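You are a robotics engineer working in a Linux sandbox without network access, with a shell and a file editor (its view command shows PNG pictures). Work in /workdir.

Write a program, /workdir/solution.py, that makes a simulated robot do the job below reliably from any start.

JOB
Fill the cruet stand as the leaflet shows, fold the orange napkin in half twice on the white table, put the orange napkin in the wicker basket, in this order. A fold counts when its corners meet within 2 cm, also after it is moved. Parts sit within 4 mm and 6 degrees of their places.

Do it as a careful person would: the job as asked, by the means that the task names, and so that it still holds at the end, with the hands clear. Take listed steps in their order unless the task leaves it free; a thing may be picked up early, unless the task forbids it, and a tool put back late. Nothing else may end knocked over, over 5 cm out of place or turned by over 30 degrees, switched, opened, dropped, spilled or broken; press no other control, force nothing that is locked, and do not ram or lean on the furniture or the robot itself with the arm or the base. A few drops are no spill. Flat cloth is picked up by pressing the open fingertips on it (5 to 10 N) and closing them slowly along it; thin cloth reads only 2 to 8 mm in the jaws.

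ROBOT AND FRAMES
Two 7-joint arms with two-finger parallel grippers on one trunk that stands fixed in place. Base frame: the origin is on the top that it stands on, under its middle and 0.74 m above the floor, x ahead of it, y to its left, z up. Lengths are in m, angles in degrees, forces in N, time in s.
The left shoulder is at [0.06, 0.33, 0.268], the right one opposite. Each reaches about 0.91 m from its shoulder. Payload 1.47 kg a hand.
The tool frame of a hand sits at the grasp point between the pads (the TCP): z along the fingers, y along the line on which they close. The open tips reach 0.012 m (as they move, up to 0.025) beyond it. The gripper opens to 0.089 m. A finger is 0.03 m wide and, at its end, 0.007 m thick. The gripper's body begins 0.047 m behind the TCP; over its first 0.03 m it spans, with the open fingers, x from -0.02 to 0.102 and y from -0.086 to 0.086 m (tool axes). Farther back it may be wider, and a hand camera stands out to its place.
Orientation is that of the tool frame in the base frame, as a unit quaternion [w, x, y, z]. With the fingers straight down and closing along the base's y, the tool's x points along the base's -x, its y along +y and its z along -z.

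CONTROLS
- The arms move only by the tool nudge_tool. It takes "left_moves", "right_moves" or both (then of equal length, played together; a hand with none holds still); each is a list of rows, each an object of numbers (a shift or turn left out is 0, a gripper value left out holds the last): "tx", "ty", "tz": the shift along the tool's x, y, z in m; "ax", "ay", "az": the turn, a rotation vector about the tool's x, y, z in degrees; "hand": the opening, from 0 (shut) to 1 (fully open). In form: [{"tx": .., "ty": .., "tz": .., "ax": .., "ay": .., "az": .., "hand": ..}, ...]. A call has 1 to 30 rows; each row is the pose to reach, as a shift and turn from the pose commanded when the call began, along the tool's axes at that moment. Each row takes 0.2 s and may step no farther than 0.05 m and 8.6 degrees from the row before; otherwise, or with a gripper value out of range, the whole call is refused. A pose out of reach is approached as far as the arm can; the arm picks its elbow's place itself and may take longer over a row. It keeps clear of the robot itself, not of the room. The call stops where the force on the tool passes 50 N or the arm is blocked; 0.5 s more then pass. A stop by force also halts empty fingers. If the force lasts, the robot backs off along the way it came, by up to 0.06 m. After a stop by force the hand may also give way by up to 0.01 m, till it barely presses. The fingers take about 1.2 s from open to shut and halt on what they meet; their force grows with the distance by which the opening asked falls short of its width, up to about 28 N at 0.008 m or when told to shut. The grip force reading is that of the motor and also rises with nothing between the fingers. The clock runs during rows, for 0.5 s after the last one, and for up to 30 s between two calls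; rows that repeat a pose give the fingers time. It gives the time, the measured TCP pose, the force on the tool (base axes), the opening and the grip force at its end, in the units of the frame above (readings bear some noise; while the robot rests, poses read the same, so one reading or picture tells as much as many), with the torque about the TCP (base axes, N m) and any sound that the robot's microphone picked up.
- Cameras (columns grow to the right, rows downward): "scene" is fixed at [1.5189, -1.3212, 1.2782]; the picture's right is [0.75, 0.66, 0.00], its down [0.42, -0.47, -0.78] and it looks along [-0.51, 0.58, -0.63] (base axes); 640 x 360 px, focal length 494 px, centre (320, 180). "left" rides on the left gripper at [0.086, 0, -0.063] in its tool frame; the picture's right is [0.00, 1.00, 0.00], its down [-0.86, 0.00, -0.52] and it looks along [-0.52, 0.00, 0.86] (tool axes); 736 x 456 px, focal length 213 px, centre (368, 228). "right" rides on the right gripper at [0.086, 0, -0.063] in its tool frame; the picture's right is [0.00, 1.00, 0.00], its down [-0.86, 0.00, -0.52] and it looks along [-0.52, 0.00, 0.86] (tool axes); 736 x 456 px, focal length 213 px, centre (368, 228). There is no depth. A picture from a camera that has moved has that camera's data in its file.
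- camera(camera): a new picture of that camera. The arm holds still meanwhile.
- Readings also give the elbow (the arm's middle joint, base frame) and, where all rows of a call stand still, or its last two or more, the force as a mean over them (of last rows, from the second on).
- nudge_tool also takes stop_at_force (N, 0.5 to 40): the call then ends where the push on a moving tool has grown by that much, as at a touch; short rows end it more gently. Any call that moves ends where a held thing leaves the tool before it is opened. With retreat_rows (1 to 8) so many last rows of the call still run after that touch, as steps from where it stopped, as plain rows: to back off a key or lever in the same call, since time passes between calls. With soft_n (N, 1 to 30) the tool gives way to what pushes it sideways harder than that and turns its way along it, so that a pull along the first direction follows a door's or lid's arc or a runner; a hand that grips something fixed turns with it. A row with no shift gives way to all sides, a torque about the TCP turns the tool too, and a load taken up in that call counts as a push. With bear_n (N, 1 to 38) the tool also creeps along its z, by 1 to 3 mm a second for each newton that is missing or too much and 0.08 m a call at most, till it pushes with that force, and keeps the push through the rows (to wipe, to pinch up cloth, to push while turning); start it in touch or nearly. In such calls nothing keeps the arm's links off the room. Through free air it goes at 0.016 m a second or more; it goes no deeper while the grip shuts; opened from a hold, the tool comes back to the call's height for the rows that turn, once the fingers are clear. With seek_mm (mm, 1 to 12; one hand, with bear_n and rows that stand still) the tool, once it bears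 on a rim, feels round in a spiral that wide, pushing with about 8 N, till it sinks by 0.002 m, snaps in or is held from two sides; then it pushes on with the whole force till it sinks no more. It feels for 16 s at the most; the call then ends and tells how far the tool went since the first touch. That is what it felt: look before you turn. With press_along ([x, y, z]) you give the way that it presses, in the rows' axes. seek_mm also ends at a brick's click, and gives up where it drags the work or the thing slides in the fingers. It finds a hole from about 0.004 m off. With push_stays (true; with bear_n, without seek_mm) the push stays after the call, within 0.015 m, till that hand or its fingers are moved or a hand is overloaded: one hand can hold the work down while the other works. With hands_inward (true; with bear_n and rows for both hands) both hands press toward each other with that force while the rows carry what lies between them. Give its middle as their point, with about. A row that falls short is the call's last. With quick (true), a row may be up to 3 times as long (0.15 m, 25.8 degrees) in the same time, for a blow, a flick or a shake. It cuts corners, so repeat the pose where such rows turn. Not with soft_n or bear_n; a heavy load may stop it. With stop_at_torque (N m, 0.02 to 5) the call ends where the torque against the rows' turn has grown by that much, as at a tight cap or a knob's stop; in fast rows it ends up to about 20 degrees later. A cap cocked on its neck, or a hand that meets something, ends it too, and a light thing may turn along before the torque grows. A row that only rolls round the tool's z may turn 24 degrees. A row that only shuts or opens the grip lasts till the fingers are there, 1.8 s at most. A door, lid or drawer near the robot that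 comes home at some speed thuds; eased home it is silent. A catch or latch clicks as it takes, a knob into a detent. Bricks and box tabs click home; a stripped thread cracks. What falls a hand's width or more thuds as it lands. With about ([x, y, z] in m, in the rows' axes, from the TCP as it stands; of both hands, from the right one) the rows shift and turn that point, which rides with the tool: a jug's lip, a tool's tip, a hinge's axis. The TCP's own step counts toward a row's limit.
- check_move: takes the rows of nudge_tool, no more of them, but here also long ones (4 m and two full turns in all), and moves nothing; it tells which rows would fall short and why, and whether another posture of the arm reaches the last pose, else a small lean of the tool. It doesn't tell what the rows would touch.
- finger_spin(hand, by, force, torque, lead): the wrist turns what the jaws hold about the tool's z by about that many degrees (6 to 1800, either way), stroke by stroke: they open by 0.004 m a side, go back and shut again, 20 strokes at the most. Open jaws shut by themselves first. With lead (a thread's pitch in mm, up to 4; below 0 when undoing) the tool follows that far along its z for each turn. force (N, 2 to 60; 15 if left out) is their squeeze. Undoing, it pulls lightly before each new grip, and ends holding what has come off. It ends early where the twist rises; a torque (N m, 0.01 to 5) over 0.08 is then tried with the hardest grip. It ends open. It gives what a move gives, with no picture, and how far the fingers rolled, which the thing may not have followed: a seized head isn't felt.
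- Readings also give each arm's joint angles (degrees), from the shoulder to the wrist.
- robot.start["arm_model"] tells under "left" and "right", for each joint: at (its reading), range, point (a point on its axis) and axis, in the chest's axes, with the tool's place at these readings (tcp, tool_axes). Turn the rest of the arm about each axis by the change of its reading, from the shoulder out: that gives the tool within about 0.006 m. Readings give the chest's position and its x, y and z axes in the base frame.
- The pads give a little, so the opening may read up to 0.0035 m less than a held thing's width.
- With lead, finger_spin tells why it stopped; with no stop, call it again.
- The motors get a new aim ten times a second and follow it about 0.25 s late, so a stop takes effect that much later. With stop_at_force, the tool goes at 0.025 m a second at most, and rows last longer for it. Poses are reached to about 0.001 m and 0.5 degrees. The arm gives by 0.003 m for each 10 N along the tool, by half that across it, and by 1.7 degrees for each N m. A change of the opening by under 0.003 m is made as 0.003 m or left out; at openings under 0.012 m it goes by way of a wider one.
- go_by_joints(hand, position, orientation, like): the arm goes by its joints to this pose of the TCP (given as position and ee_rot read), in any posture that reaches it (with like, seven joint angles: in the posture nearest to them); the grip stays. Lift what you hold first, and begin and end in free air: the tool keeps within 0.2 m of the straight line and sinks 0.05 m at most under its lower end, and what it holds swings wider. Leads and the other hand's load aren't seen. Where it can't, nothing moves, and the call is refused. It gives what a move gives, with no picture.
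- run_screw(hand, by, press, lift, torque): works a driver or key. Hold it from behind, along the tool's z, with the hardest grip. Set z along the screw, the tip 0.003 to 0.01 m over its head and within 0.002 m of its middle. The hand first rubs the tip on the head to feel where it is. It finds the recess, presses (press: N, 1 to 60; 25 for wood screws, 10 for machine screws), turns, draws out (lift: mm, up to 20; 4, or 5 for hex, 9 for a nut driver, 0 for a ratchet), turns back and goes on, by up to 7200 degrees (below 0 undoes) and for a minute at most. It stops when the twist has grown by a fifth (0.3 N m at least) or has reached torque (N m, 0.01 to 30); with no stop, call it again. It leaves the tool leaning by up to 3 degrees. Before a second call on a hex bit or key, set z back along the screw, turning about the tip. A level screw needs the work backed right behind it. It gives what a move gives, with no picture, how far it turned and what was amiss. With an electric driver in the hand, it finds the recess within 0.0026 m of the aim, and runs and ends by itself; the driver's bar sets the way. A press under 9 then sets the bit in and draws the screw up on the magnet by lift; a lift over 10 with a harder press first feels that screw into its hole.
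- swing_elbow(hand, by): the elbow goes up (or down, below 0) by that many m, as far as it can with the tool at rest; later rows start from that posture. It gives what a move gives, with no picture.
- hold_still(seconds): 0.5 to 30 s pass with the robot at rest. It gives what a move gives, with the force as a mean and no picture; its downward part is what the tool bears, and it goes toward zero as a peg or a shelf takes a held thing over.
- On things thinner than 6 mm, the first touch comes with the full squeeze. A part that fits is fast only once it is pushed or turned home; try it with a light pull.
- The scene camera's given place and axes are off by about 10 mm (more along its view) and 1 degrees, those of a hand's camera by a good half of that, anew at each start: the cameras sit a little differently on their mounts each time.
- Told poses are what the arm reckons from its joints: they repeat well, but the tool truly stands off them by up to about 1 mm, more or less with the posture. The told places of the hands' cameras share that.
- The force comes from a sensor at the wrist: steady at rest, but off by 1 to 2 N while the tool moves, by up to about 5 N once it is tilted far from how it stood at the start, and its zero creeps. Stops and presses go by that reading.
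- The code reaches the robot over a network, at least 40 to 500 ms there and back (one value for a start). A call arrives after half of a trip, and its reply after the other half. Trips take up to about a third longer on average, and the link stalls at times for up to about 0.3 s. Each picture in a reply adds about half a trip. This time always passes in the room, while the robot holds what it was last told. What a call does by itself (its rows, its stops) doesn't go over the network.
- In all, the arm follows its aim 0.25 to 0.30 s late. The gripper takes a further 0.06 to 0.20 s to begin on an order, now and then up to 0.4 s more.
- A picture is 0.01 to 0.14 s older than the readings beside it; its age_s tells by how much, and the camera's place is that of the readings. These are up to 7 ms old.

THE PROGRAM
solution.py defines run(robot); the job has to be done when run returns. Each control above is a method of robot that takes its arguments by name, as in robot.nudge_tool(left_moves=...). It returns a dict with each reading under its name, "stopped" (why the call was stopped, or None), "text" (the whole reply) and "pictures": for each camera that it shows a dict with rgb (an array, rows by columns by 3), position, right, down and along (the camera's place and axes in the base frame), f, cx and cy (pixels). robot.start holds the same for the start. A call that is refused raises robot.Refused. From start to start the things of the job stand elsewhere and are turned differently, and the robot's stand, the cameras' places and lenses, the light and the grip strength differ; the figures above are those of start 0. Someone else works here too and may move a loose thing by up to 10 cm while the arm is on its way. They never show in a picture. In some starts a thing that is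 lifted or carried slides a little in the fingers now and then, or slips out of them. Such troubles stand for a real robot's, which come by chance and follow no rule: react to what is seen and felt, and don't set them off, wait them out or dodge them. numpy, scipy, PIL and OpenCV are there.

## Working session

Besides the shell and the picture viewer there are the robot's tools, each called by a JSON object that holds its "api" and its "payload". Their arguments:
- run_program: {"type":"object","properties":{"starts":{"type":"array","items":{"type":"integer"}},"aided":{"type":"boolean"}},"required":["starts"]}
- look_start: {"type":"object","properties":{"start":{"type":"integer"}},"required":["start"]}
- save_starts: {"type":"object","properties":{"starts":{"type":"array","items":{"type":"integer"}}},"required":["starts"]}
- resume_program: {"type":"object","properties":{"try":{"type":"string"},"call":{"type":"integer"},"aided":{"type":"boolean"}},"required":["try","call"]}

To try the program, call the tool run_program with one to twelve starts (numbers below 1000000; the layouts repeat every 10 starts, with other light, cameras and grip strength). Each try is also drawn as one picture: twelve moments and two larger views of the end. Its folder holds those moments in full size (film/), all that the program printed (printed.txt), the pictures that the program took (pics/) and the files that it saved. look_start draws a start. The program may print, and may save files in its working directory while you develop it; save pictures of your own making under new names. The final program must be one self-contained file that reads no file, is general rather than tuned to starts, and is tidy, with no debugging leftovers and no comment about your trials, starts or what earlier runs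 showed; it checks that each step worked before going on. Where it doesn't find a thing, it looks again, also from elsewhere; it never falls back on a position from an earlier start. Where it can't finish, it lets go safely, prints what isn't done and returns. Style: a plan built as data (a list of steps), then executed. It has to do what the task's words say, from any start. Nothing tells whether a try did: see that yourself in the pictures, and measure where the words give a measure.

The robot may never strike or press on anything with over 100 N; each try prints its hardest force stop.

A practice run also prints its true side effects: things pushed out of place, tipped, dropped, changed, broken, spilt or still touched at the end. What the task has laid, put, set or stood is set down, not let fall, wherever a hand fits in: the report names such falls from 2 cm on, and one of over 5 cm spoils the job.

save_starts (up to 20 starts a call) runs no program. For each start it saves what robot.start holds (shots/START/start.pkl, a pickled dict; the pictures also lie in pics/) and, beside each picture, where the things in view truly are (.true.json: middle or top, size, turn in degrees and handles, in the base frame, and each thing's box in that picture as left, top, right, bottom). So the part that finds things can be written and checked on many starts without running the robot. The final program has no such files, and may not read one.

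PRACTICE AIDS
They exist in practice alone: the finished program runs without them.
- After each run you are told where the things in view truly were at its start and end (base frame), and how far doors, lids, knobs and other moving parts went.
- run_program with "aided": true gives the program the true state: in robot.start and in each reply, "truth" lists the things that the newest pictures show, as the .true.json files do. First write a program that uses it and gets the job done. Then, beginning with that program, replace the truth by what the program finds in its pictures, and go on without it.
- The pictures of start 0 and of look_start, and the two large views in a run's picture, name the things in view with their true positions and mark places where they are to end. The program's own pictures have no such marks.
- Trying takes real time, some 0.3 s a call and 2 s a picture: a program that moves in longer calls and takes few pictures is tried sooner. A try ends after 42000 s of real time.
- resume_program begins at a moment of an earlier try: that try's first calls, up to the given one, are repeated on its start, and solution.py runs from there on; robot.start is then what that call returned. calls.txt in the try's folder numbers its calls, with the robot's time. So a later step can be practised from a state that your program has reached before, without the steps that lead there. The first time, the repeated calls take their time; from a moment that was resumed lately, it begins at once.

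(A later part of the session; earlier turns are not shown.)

{"api": "run_program", "payload": {"starts": [4,14,24,34,1,11,3,13], "aided": true}}

```text
start 4: the program ran to its end; ended at 242 s after 146 calls; force stops 0; side effects: none; picture: runs/103_start4/film.png
truly, at the start (base frame, m): cruet stand middle [0.485, 0.005, 0.082], turned 90.0 degrees; table oil bottle middle [0.636, -0.18, 0.068], turned 98.0 degrees; green sauce bottle middle [0.725, -0.168, 0.068], turned 98.0 degrees; table vinegar bottle middle [0.547, -0.192, 0.068], turned 98.0 degrees; table salt shaker middle [0.611, -0.259, 0.037], turned 98.0 degrees; table pepper shaker middle [0.75, -0.241, 0.037], turned 98.0 degrees; table paprika shaker middle [0.542, -0.269, 0.037], turned 98.0 degrees; toothpick holder middle [0.68, -0.25, 0.037], turned 98.0 degrees; orange napkin middle [0.647, 0.527, 0.0], its own corners [[0.813, 0.339, 0.001], [0.831, 0.683, 0.001], [0.49, 0.707, 0.001], [0.472, 0.363, 0.001]], 100% lying open; white table top [0.39, 0.125, 0.0], turned 90.0 degrees; wicker basket inside top [0.699, 0.159, 0.004], turned 95.0 degrees; cruet leaflet middle [0.252, -0.215, 0.133], turned 87.0 degrees
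truly, at the end (base frame, m): cruet stand middle [0.485, 0.005, 0.082], turned 90.0 degrees; table oil bottle middle [0.636, -0.18, 0.068], turned 98.0 degrees; green sauce bottle middle [0.725, -0.168, 0.068], turned 98.0 degrees; table vinegar bottle middle [0.547, -0.192, 0.068], turned 98.0 degrees; table salt shaker middle [0.611, -0.259, 0.037], turned 98.0 degrees; table pepper shaker middle [0.75, -0.241, 0.037], turned 98.0 degrees; table paprika shaker middle [0.542, -0.269, 0.037], turned 98.0 degrees; toothpick holder middle [0.68, -0.25, 0.037], turned 98.0 degrees; orange napkin middle [0.686, 0.156, 0.008], its own corners [[0.755, 0.245, 0.007], [0.745, 0.248, 0.005], [0.753, 0.249, 0.005], [0.748, 0.257, 0.006]], 27% lying open; white table top [0.39, 0.125, 0.0], turned 90.0 degrees; wicker basket inside top [0.699, 0.159, 0.004], turned 95.0 degrees; wicker basket middle [0.699, 0.159, 0.019], turned 95.0 degrees; cruet leaflet middle [0.252, -0.215, 0.133], turned 87.0 degrees; brown cruet tray middle [0.64, -0.213, 0.006], turned 98.0 degrees
truly, parts that move: burger press plunger slides from 0 (shut) to 85 (open) mm: -0 at the start, -0 to -0 on the way, -0 at the end; salad spinner basket turns from 0 (shut) to 360 (open) degrees: -0 at the start, -0 to -0 on the way, -0 at the end; salad spinner lid turns from 0 (shut) to 105 (open) degrees: -0 at the start, -0 to -0 on the way, -0 at the end
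4 gap 0.1319 o 2.5 2.0  F1 R (-3,0) L (11,-4) | o 4.0  F2 (-4,11) (1,-1) (-9,3) MAX 12 z 29 | o 3.5  BASKET (-7,12) (-2,4) (-10,3) MAX 13 z 33 | lag 11

start 14: the program ran to its end; ended at 289 s after 145 calls; force stops 0; side effects: none; picture: runs/103_start14/film.png
truly, at the start (base frame, m): cruet stand middle [0.485, 0.005, 0.082], turned 90.0 degrees; table oil bottle middle [0.636, -0.18, 0.068], turned 98.0 degrees; green sauce bottle middle [0.725, -0.168, 0.068], turned 98.0 degrees; table vinegar bottle middle [0.547, -0.192, 0.068], turned 98.0 degrees; table salt shaker middle [0.611, -0.259, 0.037], turned 98.0 degrees; table pepper shaker middle [0.75, -0.241, 0.037], turned 98.0 degrees; table paprika shaker middle [0.542, -0.268, 0.037], turned 98.0 degrees; toothpick holder middle [0.68, -0.25, 0.037], turned 98.0 degrees; orange napkin middle [0.647, 0.527, 0.0], its own corners [[0.813, 0.34, 0.001], [0.83, 0.683, 0.001], [0.489, 0.707, 0.001], [0.472, 0.364, 0.001]], 100% lying open; white table top [0.39, 0.125, 0.0], turned 90.0 degrees; wicker basket inside top [0.699, 0.159, 0.004], turned 95.0 degrees; cruet leaflet middle [0.252, -0.215, 0.133], turned 87.0 degrees; brown cruet tray middle [0.64, -0.213, 0.006], turned 98.0 degrees; wicker basket middle [0.699, 0.159, 0.019], turned 95.0 degrees
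truly, at the end (base frame, m): cruet stand middle [0.485, 0.005, 0.082], turned 90.0 degrees; table oil bottle middle [0.636, -0.18, 0.068], turned 98.0 degrees; green sauce bottle middle [0.725, -0.168, 0.068], turned 98.0 degrees; table vinegar bottle middle [0.547, -0.192, 0.068], turned 98.0 degrees; table salt shaker middle [0.611, -0.259, 0.037], turned 98.0 degrees; table pepper shaker middle [0.75, -0.241, 0.037], turned 98.0 degrees; table paprika shaker middle [0.542, -0.268, 0.037], turned 98.0 degrees; toothpick holder middle [0.68, -0.25, 0.037], turned 98.0 degrees; orange napkin middle [0.684, 0.15, 0.008], its own corners [[0.748, 0.234, 0.008], [0.754, 0.243, 0.005], [0.761, 0.244, 0.005], [0.747, 0.244, 0.007]], 27% lying open; white table top [0.39, 0.125, 0.0], turned 90.0 degrees; wicker basket inside top [0.7, 0.156, 0.004], turned 95.0 degrees; wicker basket middle [0.7, 0.156, 0.019], turned 95.0 degrees; cruet leaflet middle [0.252, -0.215, 0.133], turned 87.0 degrees; brown cruet tray middle [0.64, -0.213, 0.006], turned 98.0 degrees
truly, parts that move: burger press plunger slides from 0 (shut) to 85 (open) mm: -0 at the start, -0 to -0 on the way, -0 at the end; salad spinner basket turns from 0 (shut) to 360 (open) degrees: -0 at the start, -0 to -0 on the way, -0 at the end; salad spinner lid turns from 0 (shut) to 105 (open) degrees: -0 at the start, -0 to -0 on the way, -0 at the end
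14 staged gap 0.1195 o 2.1 2.1  F1 R (0,4) L (9,-3) | o 3.9  F2 (3,4) (7,-1) (-2,1) MAX 9 z 31 | o 3.9  SHOVE (1,-3) BASKET (-1,10) (13,10) (6,9) MAX 16 z 33 | lag 9

start 24: the program ran to its end; ended at 108 s after 47 calls; force stops 0; side effects: none; picture: runs/103_start24/film.png
truly, at the start (base frame, m): cruet stand middle [0.485, 0.005, 0.082], turned 90.0 degrees; table oil bottle middle [0.636, -0.18, 0.068], turned 98.0 degrees; green sauce bottle middle [0.725, -0.168, 0.068], turned 98.0 degrees; table vinegar bottle middle [0.547, -0.192, 0.068], turned 98.0 degrees; table salt shaker middle [0.611, -0.259, 0.037], turned 98.0 degrees; table pepper shaker middle [0.75, -0.241, 0.037], turned 98.0 degrees; table paprika shaker middle [0.542, -0.268, 0.037], turned 98.0 degrees; toothpick holder middle [0.68, -0.25, 0.037], turned 98.0 degrees; orange napkin middle [0.647, 0.527, 0.0], its own corners [[0.813, 0.34, 0.001], [0.83, 0.683, 0.001], [0.489, 0.707, 0.001], [0.472, 0.364, 0.001]], 100% lying open; white table top [0.39, 0.125, 0.0], turned 90.0 degrees; wicker basket inside top [0.699, 0.159, 0.004], turned 95.0 degrees; cruet leaflet middle [0.252, -0.215, 0.133], turned 87.0 degrees; brown cruet tray middle [0.64, -0.213, 0.006], turned 98.0 degrees; wicker basket middle [0.699, 0.159, 0.019], turned 95.0 degrees
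truly, at the end (base frame, m): cruet stand middle [0.485, 0.005, 0.082], turned 90.0 degrees; table oil bottle middle [0.636, -0.18, 0.068], turned 98.0 degrees; green sauce bottle middle [0.725, -0.168, 0.068], turned 98.0 degrees; table vinegar bottle middle [0.547, -0.192, 0.068], turned 98.0 degrees; table salt shaker middle [0.611, -0.259, 0.037], turned 98.0 degrees; table pepper shaker middle [0.75, -0.241, 0.037], turned 98.0 degrees; table paprika shaker middle [0.542, -0.268, 0.037], turned 98.0 degrees; toothpick holder middle [0.68, -0.25, 0.037], turned 98.0 degrees; orange napkin middle [0.396, 0.376, 0.0], its own corners [[0.505, 0.152, 0.001], [0.613, 0.477, 0.001], [0.296, 0.592, 0.001], [0.183, 0.268, 0.001]], 100% lying open; white table top [0.39, 0.125, 0.0], turned 90.0 degrees; wicker basket inside top [0.699, 0.159, 0.004], turned 95.0 degrees; salad spinner lid middle [0.205, 0.905, 0.255], turned to -0.0 degrees (shut 0.0, open 105.0); salad spinner basket middle [0.2, 0.905, 0.169], turned to -0.0 degrees (shut 0.0, open 360.0); salad spinner middle [0.191, 0.905, 0.187], turned 90.0 degrees; burger press plunger middle [0.49, 0.87, 0.302], slid to -0.0 (shut 0.0, open 0.085)
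truly, parts that move: burger press plunger slides from 0 (shut) to 85 (open) mm: -0 at the start, -0 to -0 on the way, -0 at the end; salad spinner basket turns from 0 (shut) to 360 (open) degrees: -0 at the start, -0 to -0 on the way, -0 at the end; salad spinner lid turns from 0 (shut) to 105 (open) degrees: -0 at the start, -0 to -0 on the way, -0 at the end
24 gap 0.1319 Trouble the right hand fell short of its goal

start 34: the program ran to its end; ended at 315 s after 166 calls; force stops 0; side effects: none; picture: runs/103_start34/film.png
truly, at the start (base frame, m): cruet stand middle [0.485, 0.005, 0.082], turned 90.0 degrees; table oil bottle middle [0.636, -0.18, 0.068], turned 98.0 degrees; green sauce bottle middle [0.725, -0.168, 0.068], turned 98.0 degrees; table vinegar bottle middle [0.547, -0.192, 0.068], turned 98.0 degrees; table salt shaker middle [0.611, -0.259, 0.037], turned 98.0 degrees; table pepper shaker middle [0.75, -0.241, 0.037], turned 98.0 degrees; table paprika shaker middle [0.542, -0.269, 0.037], turned 98.0 degrees; toothpick holder middle [0.68, -0.25, 0.037], turned 98.0 degrees; orange napkin middle [0.647, 0.527, 0.0], its own corners [[0.813, 0.339, 0.001], [0.831, 0.683, 0.001], [0.49, 0.707, 0.001], [0.472, 0.363, 0.001]], 100% lying open; white table top [0.39, 0.125, 0.0], turned 90.0 degrees; wicker basket inside top [0.699, 0.159, 0.004], turned 95.0 degrees
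truly, at the end (base frame, m): cruet stand middle [0.485, 0.005, 0.082], turned 90.0 degrees; table oil bottle middle [0.636, -0.18, 0.068], turned 98.0 degrees; green sauce bottle middle [0.725, -0.168, 0.068], turned 98.0 degrees; table vinegar bottle middle [0.547, -0.192, 0.068], turned 98.0 degrees; table salt shaker middle [0.611, -0.259, 0.037], turned 98.0 degrees; table pepper shaker middle [0.75, -0.241, 0.037], turned 98.0 degrees; table paprika shaker middle [0.542, -0.269, 0.037], turned 98.0 degrees; toothpick holder middle [0.68, -0.25, 0.037], turned 98.0 degrees; orange napkin middle [0.691, 0.16, 0.008], its own corners [[0.752, 0.25, 0.013], [0.749, 0.254, 0.005], [0.759, 0.258, 0.005], [0.749, 0.258, 0.007]], 27% lying open; white table top [0.39, 0.125, 0.0], turned 90.0 degrees; wicker basket inside top [0.699, 0.159, 0.004], turned 95.0 degrees; wicker basket middle [0.699, 0.159, 0.019], turned 95.0 degrees; cruet leaflet middle [0.252, -0.215, 0.133], turned 87.0 degrees; brown cruet tray middle [0.64, -0.213, 0.006], turned 98.0 degrees
truly, parts that move: burger press plunger slides from 0 (shut) to 85 (open) mm: -0 at the start, -0 to -0 on the way, -0 at the end; take-away box right side turns from 90 (shut) to 0 (open) degrees: 0 at the start, 0 to 0 on the way, 0 at the end; salad spinner basket turns from 0 (shut) to 360 (open) degrees: -0 at the start, -0 to -0 on the way, -0 at the end; salad spinner lid turns from 0 (shut) to 105 (open) degrees: -0 at the start, -0 to -0 on the way, -0 at the end
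34 staged gap 0.1195 o 2.1 2.1  F1 R (-5,2,8) L (13,-7) | o 3.9  F2 (-3,10) (4,0) (-8,6) MAX 13 z 31 | o 9.2  BASKET (-8,16) (3,15) (-8,14) MAX 17 z 35 | lag 16 lag 7 DRAWN (-3,8) (7,8,-8) (-3,4,-8) MAX 13 z 35 |

start 1: the program ran to its end; ended at 285 s after 146 calls; force stops 0; side effects: none; picture: runs/103_start1/film.png
truly, at the start (base frame, m): cruet stand middle [0.485, -0.045, 0.082], turned 90.0 degrees; table oil bottle middle [0.684, -0.261, 0.068], turned 88.0 degrees; green sauce bottle middle [0.774, -0.265, 0.068], turned 88.0 degrees; table vinegar bottle middle [0.594, -0.257, 0.068], turned 88.0 degrees; table salt shaker middle [0.646, -0.334, 0.037], turned 88.0 degrees; table pepper shaker middle [0.785, -0.34, 0.037], turned 88.0 degrees; table paprika shaker middle [0.576, -0.331, 0.037], turned 88.0 degrees; toothpick holder middle [0.716, -0.337, 0.037], turned 88.0 degrees; orange napkin middle [0.612, 0.437, 0.0], its own corners [[0.8, 0.272, 0.001], [0.774, 0.615, 0.001], [0.433, 0.595, 0.001], [0.459, 0.252, 0.001]], 100% lying open; white table top [0.39, 0.075, 0.0], turned 90.0 degrees; wicker basket inside top [0.693, 0.087, 0.004], turned 91.0 degrees; cruet leaflet middle [0.27, -0.297, 0.133], turned 90.0 degrees
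truly, at the end (base frame, m): cruet stand middle [0.485, -0.045, 0.082], turned 90.0 degrees; table oil bottle middle [0.684, -0.261, 0.068], turned 88.0 degrees; green sauce bottle middle [0.774, -0.265, 0.068], turned 88.0 degrees; table vinegar bottle middle [0.594, -0.257, 0.068], turned 88.0 degrees; table salt shaker middle [0.646, -0.334, 0.037], turned 88.0 degrees; table pepper shaker middle [0.785, -0.34, 0.037], turned 88.0 degrees; table paprika shaker middle [0.576, -0.331, 0.037], turned 88.0 degrees; toothpick holder middle [0.716, -0.337, 0.037], turned 88.0 degrees; orange napkin middle [0.67, 0.081, 0.008], its own corners [[0.734, 0.171, 0.007], [0.734, 0.178, 0.005], [0.736, 0.175, 0.005], [0.73, 0.174, 0.006]], 26% lying open; white table top [0.39, 0.075, 0.0], turned 90.0 degrees; wicker basket inside top [0.693, 0.087, 0.004], turned 91.0 degrees; wicker basket middle [0.693, 0.087, 0.019], turned 91.0 degrees; cruet leaflet middle [0.27, -0.297, 0.133], turned 90.0 degrees; brown cruet tray middle [0.682, -0.294, 0.006], turned 88.0 degrees
truly, parts that move: burger press plunger slides from 0 (shut) to 85 (open) mm: -0 at the start, -0 to -0 on the way, -0 at the end; salad spinner lid turns from 0 (shut) to 105 (open) degrees: -0 at the start, -0 to -0 on the way, -0 at the end; salad spinner basket turns from 0 (shut) to 360 (open) degrees: -0 at the start, -0 to -0 on the way, -0 at the end
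1 gap 0.1319 o 2.4 2.4  F1 R (-5,3,7) L (6,-4) | o 4.9  F2 (-3,5) (4,0) (-2,3) MAX 8 z 30 | o 3.5  BASKET (-4,3) (2,4) (0,7) MAX 7 z 33 | lag 7

start 11: the program ran to its end; ended at 262 s after 149 calls; force stops 0; side effects: none; picture: runs/103_start11/film.png
truly, at the start (base frame, m): cruet stand middle [0.485, -0.045, 0.082], turned 90.0 degrees; table oil bottle middle [0.684, -0.261, 0.068], turned 88.0 degrees; green sauce bottle middle [0.774, -0.265, 0.068], turned 88.0 degrees; table vinegar bottle middle [0.594, -0.257, 0.068], turned 88.0 degrees; table salt shaker middle [0.646, -0.334, 0.037], turned 88.0 degrees; table pepper shaker middle [0.785, -0.34, 0.037], turned 88.0 degrees; table paprika shaker middle [0.576, -0.331, 0.037], turned 88.0 degrees; toothpick holder middle [0.716, -0.337, 0.037], turned 88.0 degrees; orange napkin middle [0.612, 0.437, 0.0], its own corners [[0.8, 0.272, 0.001], [0.774, 0.615, 0.001], [0.433, 0.595, 0.001], [0.459, 0.252, 0.001]], 100% lying open; white table top [0.39, 0.075, 0.0], turned 90.0 degrees; wicker basket inside top [0.693, 0.087, 0.004], turned 91.0 degrees; cruet leaflet middle [0.27, -0.297, 0.133], turned 90.0 degrees
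truly, at the end (base frame, m): cruet stand middle [0.485, -0.045, 0.082], turned 90.0 degrees; table oil bottle middle [0.684, -0.261, 0.068], turned 88.0 degrees; green sauce bottle middle [0.774, -0.265, 0.068], turned 88.0 degrees; table vinegar bottle middle [0.594, -0.257, 0.068], turned 88.0 degrees; table salt shaker middle [0.646, -0.334, 0.037], turned 88.0 degrees; table pepper shaker middle [0.785, -0.34, 0.037], turned 88.0 degrees; table paprika shaker middle [0.576, -0.331, 0.037], turned 88.0 degrees; toothpick holder middle [0.716, -0.337, 0.037], turned 88.0 degrees; orange napkin middle [0.681, 0.082, 0.008], its own corners [[0.753, 0.162, 0.008], [0.748, 0.171, 0.005], [0.756, 0.172, 0.005], [0.753, 0.174, 0.008]], 26% lying open; white table top [0.39, 0.075, 0.0], turned 90.0 degrees; wicker basket inside top [0.693, 0.087, 0.004], turned 91.0 degrees; wicker basket middle [0.693, 0.087, 0.019], turned 91.0 degrees; cruet leaflet middle [0.27, -0.297, 0.133], turned 90.0 degrees; brown cruet tray middle [0.682, -0.294, 0.006], turned 88.0 degrees
truly, parts that move: burger press plunger slides from 0 (shut) to 85 (open) mm: -0 at the start, -0 to -0 on the way, -0 at the end; salad spinner basket turns from 0 (shut) to 360 (open) degrees: -0 at the start, -0 to -0 on the way, -0 at the end; salad spinner lid turns from 0 (shut) to 105 (open) degrees: -0 at the start, -0 to -0 on the way, -0 at the end
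11 staged gap 0.1197 o 1.9 2.4  F1 R (-1,3) L (13,-5) | o 4.0  F2 (-1,6) (2,-1) (-10,4) MAX 13 z 29 | o 4.5  BASKET (0,12) (3,10) (-5,9) MAX 11 z 33 | lag 12

start 3: the program ran to its end; ended at 250 s after 142 calls; force stops 0; side effects: none; picture: runs/103_start3/film.png
truly, at the start (base frame, m): cruet stand middle [0.466, 0.052, 0.082], turned 91.0 degrees; table oil bottle middle [0.665, -0.168, 0.068], turned 87.0 degrees; green sauce bottle middle [0.755, -0.174, 0.068], turned 87.0 degrees; table vinegar bottle middle [0.575, -0.163, 0.068], turned 87.0 degrees; table salt shaker middle [0.626, -0.241, 0.037], turned 87.0 degrees; table pepper shaker middle [0.766, -0.249, 0.037], turned 87.0 degrees; table paprika shaker middle [0.556, -0.237, 0.037], turned 87.0 degrees; toothpick holder middle [0.696, -0.245, 0.037], turned 87.0 degrees; orange napkin middle [0.645, 0.561, 0.0], its own corners [[0.838, 0.402, 0.001], [0.802, 0.743, 0.001], [0.461, 0.714, 0.001], [0.497, 0.372, 0.001]], 100% lying open; white table top [0.39, 0.175, 0.0], turned 90.0 degrees; wicker basket inside top [0.71, 0.126, 0.004], turned 93.0 degrees
truly, at the end (base frame, m): cruet stand middle [0.466, 0.052, 0.082], turned 91.0 degrees; table oil bottle middle [0.665, -0.168, 0.068], turned 87.0 degrees; green sauce bottle middle [0.755, -0.174, 0.068], turned 87.0 degrees; table vinegar bottle middle [0.575, -0.163, 0.068], turned 87.0 degrees; table salt shaker middle [0.626, -0.241, 0.037], turned 87.0 degrees; table pepper shaker middle [0.766, -0.249, 0.037], turned 87.0 degrees; table paprika shaker middle [0.556, -0.237, 0.037], turned 87.0 degrees; toothpick holder middle [0.696, -0.245, 0.037], turned 87.0 degrees; orange napkin middle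 [0.704, 0.108, 0.008], its own corners [[0.788, 0.183, 0.008], [0.781, 0.186, 0.005], [0.789, 0.187, 0.006], [0.78, 0.192, 0.006]], 26% lying open; white table top [0.39, 0.175, 0.0], turned 90.0 degrees; wicker basket inside top [0.71, 0.126, 0.004], turned 93.0 degrees; wicker basket middle [0.71, 0.126, 0.019], turned 93.0 degrees; cruet leaflet middle [0.258, -0.163, 0.133], turned 97.0 degrees; brown cruet tray middle [0.663, -0.201, 0.006], turned 87.0 degrees
truly, parts that move: burger press plunger slides from 0 (shut) to 85 (open) mm: -0 at the start, -0 to -0 on the way, -0 at the end; salad spinner basket turns from 0 (shut) to 360 (open) degrees: -0 at the start, -0 to -0 on the way, -0 at the end; salad spinner lid turns from 0 (shut) to 105 (open) degrees: -0 at the start, -0 to -0 on the way, -0 at the end
3 gap 0.1319 o 2.3 2.3  F1 R (-7,0) L (10,-7) | o 3.9  F2 (-6,7) (2,-2) (-8,5) MAX 12 z 31 | o 3.5  BASKET (-8,9) (1,4) (-7,3) MAX 12 z 34 | lag 8

start 13: the program ran to its end; ended at 293 s after 155 calls; force stops 0; side effects: none; picture: runs/103_start13/film.png
truly, at the start (base frame, m): cruet stand middle [0.466, 0.052, 0.082], turned 91.0 degrees; table oil bottle middle [0.665, -0.168, 0.068], turned 87.0 degrees; green sauce bottle middle [0.755, -0.174, 0.068], turned 87.0 degrees; table vinegar bottle middle [0.575, -0.163, 0.068], turned 87.0 degrees; table salt shaker middle [0.626, -0.241, 0.037], turned 87.0 degrees; table pepper shaker middle [0.766, -0.249, 0.037], turned 87.0 degrees; table paprika shaker middle [0.556, -0.237, 0.037], turned 87.0 degrees; toothpick holder middle [0.696, -0.245, 0.037], turned 87.0 degrees; orange napkin middle [0.645, 0.561, 0.0], its own corners [[0.838, 0.402, 0.001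], [0.802, 0.743, 0.001], [0.461, 0.714, 0.001], [0.497, 0.372, 0.001]], 100% lying open; white table top [0.39, 0.175, 0.0], turned 90.0 degrees; wicker basket inside top [0.71, 0.126, 0.004], turned 93.0 degrees; cruet leaflet middle [0.258, -0.163, 0.133], turned 97.0 degrees
truly, at the end (base frame, m): cruet stand middle [0.466, 0.052, 0.082], turned 91.0 degrees; table oil bottle middle [0.665, -0.168, 0.068], turned 87.0 degrees; green sauce bottle middle [0.755, -0.174, 0.068], turned 87.0 degrees; table vinegar bottle middle [0.575, -0.163, 0.068], turned 87.0 degrees; table salt shaker middle [0.626, -0.241, 0.037], turned 87.0 degrees; table pepper shaker middle [0.766, -0.249, 0.037], turned 87.0 degrees; table paprika shaker middle [0.556, -0.237, 0.037], turned 87.0 degrees; toothpick holder middle [0.696, -0.245, 0.037], turned 87.0 degrees; orange napkin middle [0.698, 0.124, 0.008], its own corners [[0.77, 0.204, 0.007], [0.748, 0.221, 0.005], [0.762, 0.225, 0.005], [0.757, 0.227, 0.008]], 28% lying open; white table top [0.39, 0.175, 0.0], turned 90.0 degrees; wicker basket inside top [0.711, 0.125, 0.004], turned 93.0 degrees; wicker basket middle [0.711, 0.125, 0.019], turned 93.0 degrees; cruet leaflet middle [0.258, -0.163, 0.133], turned 97.0 degrees; brown cruet tray middle [0.663, -0.201, 0.006], turned 87.0 degrees
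truly, parts that move: burger press plunger slides from 0 (shut) to 85 (open) mm: -0 at the start, -0 to -0 on the way, -0 at the end; salad spinner basket turns from 0 (shut) to 360 (open) degrees: -0 at the start, -0 to -0 on the way, -0 at the end; salad spinner lid turns from 0 (shut) to 105 (open) degrees: -0 at the start, -0 to -0 on the way, -0 at the end
13 staged gap 0.1196 o 2.5 2.1  WIPE F1 R (-3,0) L (19,-9) | o 4.0  F2 (-4,12) (2,3) (-17,11) MAX 20 z 29 | o 12.0  BASKET (-13,23) (-8,21) (-22,17) MAX 27 z 31 | lag 24 the napkin's top layer has slipped
```

```bash
cd /workdir; tail -8 runs/103_start24/log.txt | cut -c1-520; echo; for s in 4 14 34 1 11 3 13; do echo == $s; grep "take/poise\|take/pinch " runs/103_start$s/log.txt | head -6 | sed -e 's/ F\[[^]]*\]//g; s/ M\[[^]]*\]//g; s/ o0[.0-9]* g[-.0-9]*//g' | cut -c1-230 | sed -n '1p;2p;5p'; done; grep -ho "F1 R ([^)]*) L ([^)]*)" runs/098_*/printed.txt runs/091_*/printed.txt | tr '\n' ';'
```

```text
45 pic v014 left fold_once/bring/see/look_down
## see [0.399 0.377] -20.2 [0.352 0.344] ['(2,4)', '(2,0)', '(0,3)', '(0,-2)'] edge 0.7269780873603242 own [[0.183, 0.268, 0.001], [0.296, 0.592, 0.001], [0.505, 0.152, 0.001], [0.613, 0.477, 0.001]]
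46 102.8 fold_once/glide   R16 [0.4993, -0.1993, 0.3352] F[0.0, 0.0, 0.2] M[0.01, 0.0, 0.0] o0.0888 g0.0 J[43.2, -4.6, -25.3, 104.0, -2.1, 80.0, -71.8]  
## gap 0.1319
47 107.5 fold_once/take/take/poise/glide   L16 [0.3013, 0.521, 0.2105] F[-0.1, -0.7, 0.2] M[0.1, -0.01, 0.01] o0.0508 g0.1 J[-47.0, -32.6, 7.5, 149.5, 5.2, 62.0, 23.6] R16 [0.2458, 0.2827, 0.2164] F[0.1, 0.0, 0.1] M[0.0, 0.02, 0.0] o0.0508 g0.0 J[75.6, 35.6, -4.0, 69.3, 2.7, 75.1, -0.8]  
## Trouble
## TROUBLE fold_once the right hand fell short of its goal
## the right hand fell short of its goal

== 4
44 83.6 fold_once/take/take/poise/glide   L16 [0.2965, 0.5239, 0.2048] J[-20.6, -33.1, -17.2, 149.6, -10.1, 62.5, 40.6] R16 [0.2243, 0.3218, 0.207] J[82.6, 46.2, -13.3, 54.1, 9.8, 80.7, 0.9]  
45 85.2 fold_once/take/take/poise   L5 [0.2957, 0.5237, 0.0853] J[-20.0, -18.2, -21.6, 161.0, -10.0, 36.2, 38.4] R5 [0.2254, 0.3217, 0.0842] J[85.1, 50.1, -14.7, 68.1, 11.7, 63.1, -0.7]  
50 88.5 fold_once/take/take/pinch   L4 [0.2963, 0.5242, 0.0312] J[-17.2, -5.8, -23.8, 163.0, -4.4, 21.7, 34.5] R4 [0.2224, 0.322, 0.0298] J[84.7, 54.7, -13.3, 69.1, 11.7, 57.8, -0.7]  
== 14
43 98.8 fold_once/take/take/poise/glide   L16 [0.2893, 0.5069, 0.2051] J[-29.2, -35.7, -7.6, 152.2, -5.0, 63.4, 38.2] R16 [0.2252, 0.3246, 0.2076] J[81.9, 46.8, -12.2, 52.8, 9.1, 81.0, 0.9]  
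44 100.6 fold_once/take/take/poise   L5 [0.29, 0.5063, 0.0846] J[-26.5, -20.8, -12.7, 164.0, -6.5, 36.2, 37.9] R5 [0.224, 0.3246, 0.0849] J[83.0, 50.5, -11.0, 66.7, 8.2, 63.6, 1.0]  
49 106.0 fold_once/take/take/pinch   L4 [0.2869, 0.5076, 0.0314] J[-18.1, -9.1, -22.6, 166.4, -6.4, 21.4, 36.8] R4 [0.2221, 0.3252, 0.0326] J[82.5, 54.7, -9.9, 68.0, 8.7, 58.1, 0.9]  
== 34
45 102.0 fold_once/take/take/poise/glide   L16 [0.2901, 0.5065, 0.2048] J[-20.2, -36.6, -15.6, 152.0, -10.2, 64.1, 42.9] R16 [0.2255, 0.3234, 0.2072] J[65.1, 47.7, 21.5, 52.8, -15.9, 81.8, 11.6]  
46 103.8 fold_once/take/take/poise   L5 [0.2899, 0.5062, 0.0844] J[-19.9, -21.5, -20.2, 163.9, -11.0, 36.5, 40.7] R5 [0.2244, 0.3255, 0.0855] J[64.2, 51.9, 20.0, 65.8, -17.9, 65.2, 13.7]  
51 108.8 fold_once/take/take/pinch   L4 [0.2896, 0.5079, 0.032] J[-17.2, -8.7, -23.1, 165.6, -6.5, 22.3, 37.0] R4 [0.2227, 0.3244, 0.0315] J[64.8, 56.2, 18.8, 67.2, -19.1, 59.9, 14.7]  
== 1
44 101.7 fold_once/take/take/poise/glide   L16 [0.3222, 0.4912, 0.205] J[-35.1, -31.2, 3.3, 149.4, 1.9, 61.7, 30.5] R16 [0.2221, 0.2993, 0.2044] J[58.4, 41.3, 28.1, 66.0, -18.4, 76.9, 21.1]  
45 103.6 fold_once/take/take/poise   L5 [0.3219, 0.4913, 0.0848] J[-34.4, -16.6, 2.5, 160.8, 2.9, 35.4, 28.8] R5 [0.2237, 0.3016, 0.0862] J[58.9, 47.4, 25.1, 75.4, -22.0, 62.1, 23.9]  
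50 109.3 fold_once/take/take/pinch   L4 [0.3223, 0.4924, 0.0311] J[-34.4, -4.9, 2.6, 162.5, 3.3, 21.5, 28.8] R4 [0.2237, 0.3019, 0.0317] J[59.3, 51.7, 23.7, 77.1, -23.3, 55.9, 24.7]  
== 11
46 95.8 fold_once/take/take/poise/glide   L16 [0.3087, 0.4662, 0.2045] J[-30.2, -37.0, 1.4, 153.3, 1.0, 63.6, 34.3] R16 [0.222, 0.2951, 0.2061] J[59.4, 39.7, 25.6, 67.7, -16.3, 76.2, 20.3]  
47 97.5 fold_once/take/take/poise   L5 [0.3093, 0.4663, 0.0845] J[-29.7, -21.8, 0.8, 165.2, 1.6, 36.2, 33.0] R5 [0.2225, 0.2975, 0.0861] J[60.1, 46.0, 22.8, 77.0, -19.9, 61.2, 23.0]  
52 101.4 fold_once/take/take/pinch   L4 [0.3096, 0.467, 0.0314] J[-29.4, -9.0, 0.7, 166.9, 1.8, 21.8, 32.8] R4 [0.2215, 0.2965, 0.0308] J[60.7, 50.4, 21.4, 78.7, -21.4, 55.1, 24.0]  
== 3
44 90.3 fold_once/take/take/poise/glide   L16 [0.2799, 0.5463, 0.2051] J[-25.7, -32.5, -17.0, 149.1, -10.4, 62.6, 40.8] R16 [0.2278, 0.3383, 0.2078] J[66.7, 50.3, 20.3, 48.4, -15.8, 81.5, 5.8]  
45 91.9 fold_once/take/take/poise   L5 [0.2805, 0.5449, 0.0851] J[-24.9, -17.6, -21.5, 160.6, -9.6, 35.9, 38.8] R5 [0.2264, 0.339, 0.085] J[66.3, 55.3, 18.6, 59.6, -17.7, 67.4, 8.0]  
50 95.5 fold_once/take/take/pinch   L4 [0.2779, 0.5463, 0.0313] J[-22.4, -5.5, -23.9, 162.6, -4.3, 21.9, 33.9] R4 [0.2246, 0.3374, 0.0298] J[66.4, 59.4, 17.9, 61.3, -18.4, 62.0, 8.6]  
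== 13
44 93.4 fold_once/take/take/poise/glide   L16 [0.2747, 0.5224, 0.2052] J[-32.0, -36.5, -8.9, 152.6, -5.9, 63.3, 39.6] R16 [0.231, 0.3374, 0.2063] J[85.7, 50.0, -21.8, 49.4, 17.1, 81.0, -6.4]  
45 95.4 fold_once/take/take/poise   L5 [0.2743, 0.5213, 0.0847] J[-25.5, -22.2, -19.0, 164.5, -10.1, 36.5, 41.0] R5 [0.2264, 0.3368, 0.0843] J[88.4, 55.3, -22.0, 60.5, 18.4, 67.1, -8.1]  
50 99.8 fold_once/take/take/pinch   L4 [0.2744, 0.5218, 0.0318] J[-12.6, -10.0, -33.1, 166.2, -13.2, 22.1, 43.0] R4 [0.224, 0.3384, 0.0324] J[88.2, 59.5, -20.8, 61.5, 19.1, 61.9, -8.2]  
F1 R (-6,3) L (7,-4);F1 R (-4,2) L (9,-4);F1 R (-4,5) L (4,-4);F1 R (-8,4,9) L (8,-6);F1 R (-5,0) L (10,-5);F1 R (-1,4) L (7,-1);F1 R (-7,1) L (9,-4);F1 R (-5,2) L (8,-6);F1 R (-5,2) L (7,-5);F1 R (-3,4) L (6,-3);F1 R (-7,2,8) L (11,-7);F1 R (-8,1) L (10,-8);F1 R (-9,3,9) L (6,-4);F1 R (-3,2) L (14,-6);F1 R (-6,3) L (7,-4);F1 R (-5,2) L (11,-6);F1 R (-3,3) L (8,-2);F1 R (-4,5) L (8,-4);F1 R (-5,1) L (10,-6);F1 R (-2,3) L (8,-4);F1 R (-6,3) L (6,-3);F1 R (-2,5) L (7,-3);
```

```bash
cd /workdir; cat runs/102_start134/printed.txt | cut -c1-600; ls runs/103_start24 runs/103_start24/film
```

```text
{'left': ([-31.3, -18.1, -9.9, 162.1, -3.8, 35.0, 33.1], [0.02, 0.3161, 0.5631]), 'right': ([71.1, 50.4, 9.0, 66.4, -8.8, 64.0, 9.9], [0.1359, -0.082, 0.4151])}
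every row is in reach
base stopped in row 11 (left hand): the arm was blocked (arm near the other [0.02, 0.02]
R-W6 ok
R+U6 ok
L+W6 ok
every row is in reach
Rlean2 ok
Llean2 ok
both+x6 ok
both-y6 ok
base2 ok
runs/103_start24:
calls.txt
film
film.png
log.txt
pics
printed.txt
solution.py
v000.pkl
v001.pkl
v002.pkl
v003.pkl
v004.pkl
v005.pkl
v006.pkl
v007.pkl
v008.pkl
v009.pkl
v010.pkl
v011.pkl
v012.pkl
v013.pkl
v014.pkl

runs/103_start24/film:
00_0s.png
01_16s.png
02_21s.png
03_36s.png
04_42s.png
05_56s.png
06_62s.png
07_73s.png
08_78s.png
09_90s.png
10_96s.png
11_108s.png
```

```bash
cd /workdir; for s in 24 4 14 34 1 11 3 13; do echo == $s; n=$(grep -n "take/poise/glide" runs/103_start$s/log.txt | head -1 | cut -d: -f1); head -$n runs/103_start$s/log.txt | grep " L[0-9]* \[" | tail -2 | sed -e 's/ F\[[^]]*\]//g; s/ M\[[^]]*\]//g; s/ o0[.0-9]* g[-.0-9]*//g' | cut -c1-230; done; echo; grep -h "fold_once/take/poise/glide" runs/09[18]_*/log.txt runs/089_*/log.txt runs/087_*/log.txt| sed -e 's/ F\[[^]]*\]//g; s/ M\[[^]]*\]//g; s/ o0[.0-9]* g[-.0-9]*//g; s/^.*glide//' | cut -c1-200 | sort -k3 | head -60
```

```text
== 24
44 97.9 fold_once/bring/see/look_down/glide/raise_elbow swing {'hand': 'left', 'by': 0.15} L0 [0.3509, 0.3677, 0.2877] J[-21.4, -56.8, 10.1, 155.4, 12.6, 61.5, -10.8]  
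47 107.5 fold_once/take/take/poise/glide   L16 [0.3013, 0.521, 0.2105] J[-47.0, -32.6, 7.5, 149.5, 5.2, 62.0, 23.6] R16 [0.2458, 0.2827, 0.2164] J[75.6, 35.6, -4.0, 69.3, 2.7, 75.1, -0.8]  
== 4
41 75.8 fold_once/bring/see/look_down/glide/raise_elbow swing {'hand': 'left', 'by': 0.15} L0 [0.3516, 0.3668, 0.2883] J[4.8, -56.4, -8.9, 155.3, -10.6, 61.2, 9.0]  
44 83.6 fold_once/take/take/poise/glide   L16 [0.2965, 0.5239, 0.2048] J[-20.6, -33.1, -17.2, 149.6, -10.1, 62.5, 40.6] R16 [0.2243, 0.3218, 0.207] J[82.6, 46.2, -13.3, 54.1, 9.8, 80.7, 0.9]  
== 14
40 90.1 fold_once/bring/see/look_down/glide   L8 [0.3509, 0.367, 0.2883] J[-2.9, -56.2, -3.2, 155.8, -3.9, 60.2, 3.8]  
43 98.8 fold_once/take/take/poise/glide   L16 [0.2893, 0.5069, 0.2051] J[-29.2, -35.7, -7.6, 152.2, -5.0, 63.4, 38.2] R16 [0.2252, 0.3246, 0.2076] J[81.9, 46.8, -12.2, 52.8, 9.1, 81.0, 0.9]  
== 34
42 93.7 fold_once/bring/see/look_down/glide/raise_elbow swing {'hand': 'left', 'by': 0.15} L0 [0.3519, 0.367, 0.2884] J[5.6, -56.4, -9.5, 155.2, -11.4, 61.2, 9.4]  
45 102.0 fold_once/take/take/poise/glide   L16 [0.2901, 0.5065, 0.2048] J[-20.2, -36.6, -15.6, 152.0, -10.2, 64.1, 42.9] R16 [0.2255, 0.3234, 0.2072] J[65.1, 47.7, 21.5, 52.8, -15.9, 81.8, 11.6]  
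== 1
41 92.6 fold_once/bring/see/look_down/glide   L8 [0.3542, 0.3274, 0.2887] J[-7.2, -55.9, 5.8, 155.4, 6.8, 60.5, -6.0]  
44 101.7 fold_once/take/take/poise/glide   L16 [0.3222, 0.4912, 0.205] J[-35.1, -31.2, 3.3, 149.4, 1.9, 61.7, 30.5] R16 [0.2221, 0.2993, 0.2044] J[58.4, 41.3, 28.1, 66.0, -18.4, 76.9, 21.1]  
== 11
43 87.5 fold_once/bring/see/look_down/glide   L8 [0.3541, 0.3261, 0.2888] J[-3.0, -55.7, 2.8, 155.4, 3.3, 60.4, -2.9]  
46 95.8 fold_once/take/take/poise/glide   L16 [0.3087, 0.4662, 0.2045] J[-30.2, -37.0, 1.4, 153.3, 1.0, 63.6, 34.3] R16 [0.222, 0.2951, 0.2061] J[59.4, 39.7, 25.6, 67.7, -16.3, 76.2, 20.3]  
== 3
41 82.4 fold_once/bring/see/look_down/glide   L8 [0.348, 0.3927, 0.2889] J[-1.3, -56.0, -8.3, 155.1, -9.5, 61.0, 8.0]  
44 90.3 fold_once/take/take/poise/glide   L16 [0.2799, 0.5463, 0.2051] J[-25.7, -32.5, -17.0, 149.1, -10.4, 62.6, 40.8] R16 [0.2278, 0.3383, 0.2078] J[66.7, 50.3, 20.3, 48.4, -15.8, 81.5, 5.8]  
== 13
41 85.2 fold_once/bring/see/look_down/glide   L8 [0.3469, 0.3928, 0.288] J[-6.0, -55.9, -4.9, 155.5, -5.5, 60.5, 4.6]  
44 93.4 fold_once/take/take/poise/glide   L16 [0.2747, 0.5224, 0.2052] J[-32.0, -36.5, -8.9, 152.6, -5.9, 63.3, 39.6] R16 [0.231, 0.3374, 0.2063] J[85.7, 50.0, -21.8, 49.4, 17.1, 81.0, -6.4]  

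   L16 [0.3128, 0.278, 0.2047] J[6.5, -43.3, 4.6, 156.7, 3.4, 66.6, 74.8] R16 [0.226, 0.087, 0.2062] J[9.2, -5.3, 57.7, 123.8, 5.4, 58.8, -2.6]  
   L16 [0.3156, 0.2903, 0.2051] J[-1.2, -43.6, 8.6, 156.6, 6.8, 66.9, 66.8] R16 [0.2194, 0.1019, 0.2049] J[34.2, -0.5, 35.4, 121.4, 0.3, 58.9, 4.9]  
   L16 [0.3091, 0.2928, 0.2046] J[6.5, -44.8, 1.6, 157.6, 1.5, 67.4, 74.1] R16 [0.2223, 0.1002, 0.2068] J[39.5, -0.7, 29.6, 121.3, 0.8, 59.2, 2.1]  
   L16 [0.3172, 0.3014, 0.2045] J[7.4, -43.0, -1.1, 156.7, -0.6, 66.4, 70.4] R16 [0.2205, 0.1146, 0.2077] J[29.4, 2.5, 41.2, 118.3, -1.7, 60.0, 7.5]  
   L16 [0.3176, 0.3055, 0.2054] J[-2.9, -44.0, 7.5, 157.0, 5.5, 66.4, 69.8] R16 [0.2339, 0.1103, 0.2064] J[38.6, 2.0, 30.2, 118.7, -1.3, 59.2, 0.2]  
   L16 [0.3164, 0.3094, 0.2045] J[8.6, -43.4, -3.6, 156.8, -2.6, 66.7, 69.7] R16 [0.2196, 0.1247, 0.2069] J[16.8, 5.8, 55.3, 116.6, -5.2, 60.0, 11.8]  
   L16 [0.315, 0.3107, 0.2052] J[1.3, -43.9, 2.6, 157.1, 2.1, 66.9, 69.9] R16 [0.2296, 0.1195, 0.2052] J[15.2, 5.6, 55.6, 117.0, -5.5, 59.8, 5.9]  
   L16 [0.3134, 0.3147, 0.205] J[-2.2, -45.0, 4.9, 157.7, 3.9, 67.0, 67.8] R16 [0.2326, 0.1233, 0.2048] J[40.3, 4.9, 29.6, 115.7, -2.8, 60.2, 3.0]  
   L16 [0.314, 0.3364, 0.2049] J[-6.3, -44.3, 4.5, 157.2, 3.1, 67.2, 63.9] R16 [0.2317, 0.1403, 0.207] J[66.4, 6.8, 3.7, 112.4, -0.4, 60.5, 1.9]  
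   L16 [0.315, 0.3368, 0.2052] J[-2.2, -44.1, 0.6, 157.2, 0.5, 66.9, 67.1] R16 [0.2345, 0.1429, 0.2068] J[20.0, 12.0, 53.2, 111.4, -11.0, 61.6, 8.7]  
   L16 [0.3178, 0.3375, 0.2044] J[0.8, -43.1, -2.4, 156.7, -1.6, 66.6, 66.7] R16 [0.2323, 0.1422, 0.2059] J[40.9, 8.5, 30.6, 111.7, -5.1, 61.0, 6.6]  
   L16 [0.3161, 0.3384, 0.2049] J[-8.9, -44.2, 6.3, 157.1, 4.6, 66.9, 62.2] R16 [0.2338, 0.1451, 0.2052] J[36.7, 9.9, 35.2, 110.8, -6.3, 61.5, 6.6]  
   L16 [0.3004, 0.3976, 0.2042] J[-24.7, -45.6, 7.6, 157.7, 6.3, 68.1, 47.5] R16 [0.2223, 0.2027, 0.2082] J[55.7, 18.3, 20.0, 98.0, -7.0, 64.6, 8.0]  
   L16 [0.2977, 0.3988, 0.2042] J[-10.1, -46.3, -5.5, 158.4, -4.0, 67.9, 56.4] R16 [0.2218, 0.2066, 0.2064] J[75.6, 18.4, -2.8, 96.9, 1.0, 64.8, 4.1]  
   L16 [0.3012, 0.3994, 0.2045] J[-15.9, -45.4, 0.1, 158.0, -0.2, 67.2, 52.0] R16 [0.2188, 0.2071, 0.2054] J[46.9, 20.9, 31.1, 97.0, -11.6, 65.4, 13.4]  
   L16 [0.3113, 0.4046, 0.2049] J[-24.9, -42.6, 7.4, 156.2, 5.4, 66.4, 47.0] R16 [0.2257, 0.2097, 0.206] J[54.4, 20.5, 21.7, 95.6, -7.9, 65.7, 9.6]  
   L16 [0.3011, 0.405, 0.2063] J[-25.7, -45.5, 7.6, 157.5, 5.7, 67.6, 45.1] R16 [0.218, 0.2116, 0.206] J[64.3, 19.3, 11.1, 96.2, -4.3, 64.8, 9.0]  
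   L16 [0.2949, 0.4084, 0.2055] J[-13.9, -46.4, -3.9, 158.3, -3.1, 68.0, 53.3] R16 [0.218, 0.211, 0.2057] J[44.6, 22.3, 34.6, 95.8, -13.8, 66.2, 14.1]  
   L16 [0.2995, 0.4085, 0.205] J[-13.8, -45.0, -3.6, 157.6, -3.2, 67.4, 51.4] R16 [0.2149, 0.2187, 0.2063] J[38.2, 26.4, 44.2, 93.7, -19.5, 68.1, 20.6]  
   L16 [0.2997, 0.4086, 0.2057] J[-26.9, -45.6, 7.7, 157.6, 5.9, 67.5, 44.4] R16 [0.2193, 0.2136, 0.2051] J[64.6, 19.6, 10.6, 95.9, -3.8, 64.7, 8.1]  
   L16 [0.2945, 0.4093, 0.2046] J[-19.8, -45.8, 0.7, 158.1, 0.9, 68.0, 48.0] R16 [0.2147, 0.2156, 0.2063] J[50.7, 21.6, 27.8, 95.2, -10.7, 65.8, 13.4]  
   L16 [0.2958, 0.4117, 0.2054] J[-22.8, -45.6, 3.5, 157.8, 2.4, 67.8, 47.2] R16 [0.2203, 0.2197, 0.2074] J[55.6, 22.1, 21.7, 93.1, -8.6, 66.6, 11.2]  
   L16 [0.295, 0.4134, 0.2054] J[-13.1, -46.0, -5.9, 158.0, -4.2, 67.8, 53.0] R16 [0.2192, 0.2186, 0.206] J[38.5, 26.4, 43.6, 93.3, -19.5, 68.1, 18.2]  
   L16 [0.2969, 0.4368, 0.2065] J[-1.5, -45.5, -19.7, 155.8, -15.2, 68.8, 55.7] R16 [0.2076, 0.2446, 0.2066] J[49.8, 28.8, 33.3, 86.5, -16.3, 69.9, 20.2]  
   L16 [0.3049, 0.4374, 0.2052] J[-21.0, -40.9, -2.5, 155.4, -1.6, 65.5, 42.0] R16 [0.2107, 0.2484, 0.2051] J[60.4, 27.3, 19.3, 85.6, -9.3, 68.9, 16.9]  
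   L16 [0.3135, 0.4844, 0.2054] J[-34.8, -33.8, 3.2, 151.1, 1.9, 62.7, 32.7] R16 [0.2255, 0.2937, 0.2051] J[58.2, 40.1, 27.2, 67.7, -17.6, 76.4, 18.4]  
   L16 [0.3168, 0.4874, 0.2051] J[-34.5, -32.6, 2.7, 150.4, 1.6, 62.3, 31.5] R16 [0.2251, 0.2977, 0.2064] J[59.0, 40.8, 26.6, 66.1, -17.5, 77.0, 19.5]  
   L16 [0.319, 0.4876, 0.2063] J[-35.1, -32.2, 3.5, 149.9, 1.9, 62.4, 30.7] R16 [0.2259, 0.3011, 0.2068] J[58.3, 41.8, 28.4, 64.9, -19.0, 77.5, 20.9]  
   L16 [0.3241, 0.4892, 0.2052] J[-45.8, -32.2, 13.3, 149.5, 8.1, 61.9, 24.3] R16 [0.2243, 0.3026, 0.2043] J[68.3, 40.3, 11.9, 64.2, -8.1, 76.6, 16.9]  
   L16 [0.3211, 0.4897, 0.2049] J[-34.5, -31.5, 2.6, 149.7, 1.9, 61.8, 29.7] R16 [0.2238, 0.3031, 0.2047] J[68.2, 39.6, 12.0, 65.4, -8.1, 75.5, 16.6]  
   L16 [0.2962, 0.5195, 0.2048] J[-38.1, -32.4, -0.5, 150.3, -0.5, 61.9, 33.1] R16 [0.2264, 0.322, 0.2064] J[71.2, 45.6, 8.8, 54.8, -6.5, 79.8, 7.6]  
   L16 [0.2942, 0.5218, 0.2057] J[-29.9, -33.0, -8.3, 150.4, -5.4, 62.1, 36.2] R16 [0.2247, 0.3231, 0.2036] J[64.8, 47.9, 22.3, 53.3, -16.6, 81.6, 11.7]  
   L16 [0.2972, 0.5219, 0.205] J[-33.0, -32.2, -5.6, 150.1, -3.2, 61.6, 34.0] R16 [0.225, 0.3266, 0.2074] J[65.9, 48.7, 21.1, 51.0, -15.9, 82.5, 12.3]  
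   L16 [0.2972, 0.5226, 0.2053] J[-29.3, -32.0, -9.0, 149.7, -5.1, 62.0, 36.3] R16 [0.2264, 0.3229, 0.2023] J[64.5, 48.2, 22.7, 53.1, -17.0, 81.7, 12.0]  
   L16 [0.2925, 0.5232, 0.2051] J[-25.9, -33.3, -12.5, 150.2, -7.8, 62.6, 38.7] R16 [0.2263, 0.3244, 0.2067] J[72.1, 46.7, 7.4, 52.6, -5.6, 81.0, 6.8]  
   L16 [0.298, 0.5239, 0.2044] J[-32.3, -31.4, -6.4, 149.6, -3.5, 61.8, 34.0] R16 [0.226, 0.3264, 0.2059] J[65.8, 48.7, 20.9, 51.3, -15.8, 82.2, 12.1]  
   L16 [0.2765, 0.5406, 0.2057] J[-29.7, -33.5, -13.1, 150.2, -8.2, 62.6, 39.4] R16 [0.2246, 0.3338, 0.2034] J[67.4, 48.0, 17.7, 52.7, -13.8, 79.3, 5.7]  
   L16 [0.2742, 0.5412, 0.2052] J[-33.7, -33.2, -9.8, 150.5, -6.2, 62.5, 37.8] R16 [0.2255, 0.3357, 0.2049] J[74.2, 47.4, 3.9, 51.9, -3.4, 78.9, 0.6]  
   L16 [0.2819, 0.5412, 0.2054] J[-24.6, -32.7, -17.1, 149.2, -10.5, 63.0, 41.1] R16 [0.2253, 0.3361, 0.2053] J[74.3, 47.3, 3.7, 52.0, -2.8, 78.7, 2.3]  
   L16 [0.2793, 0.5419, 0.2054] J[-31.7, -32.5, -11.2, 149.8, -6.8, 62.3, 38.5] R16 [0.2257, 0.336, 0.2077] J[67.3, 48.1, 18.0, 51.9, -13.9, 79.4, 5.3]  
   L16 [0.2846, 0.5422, 0.2065] J[-30.6, -31.6, -11.7, 149.0, -6.8, 62.3, 37.5] R16 [0.2271, 0.3385, 0.2039] J[67.9, 49.7, 17.3, 49.5, -13.5, 80.5, 6.0]  
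   L16 [0.2816, 0.5436, 0.2058] J[-32.8, -31.6, -10.1, 149.2, -6.0, 62.2, 37.2] R16 [0.2273, 0.3382, 0.2063] J[67.7, 49.8, 17.7, 49.0, -13.5, 80.9, 5.7]  
/raise_elbow swing {'hand': 'left', 'by': 0.15} L0 [0.2968, 0.4367, 0.2063] J[-10.3, -43.8, -12.1, 156.1, -9.3, 67.5, 50.0]  
/raise_elbow swing {'hand': 'right', 'by': 0.15} R0 [0.2148, 0.2184, 0.206] J[44.7, 23.8, 35.6, 94.2, -14.8, 66.7, 17.5]  
/raise_elbow swing {'hand': 'right', 'by': 0.15} R0 [0.2185, 0.2188, 0.2067] J[45.5, 23.8, 34.3, 93.8, -14.4, 66.8, 14.9]  
```

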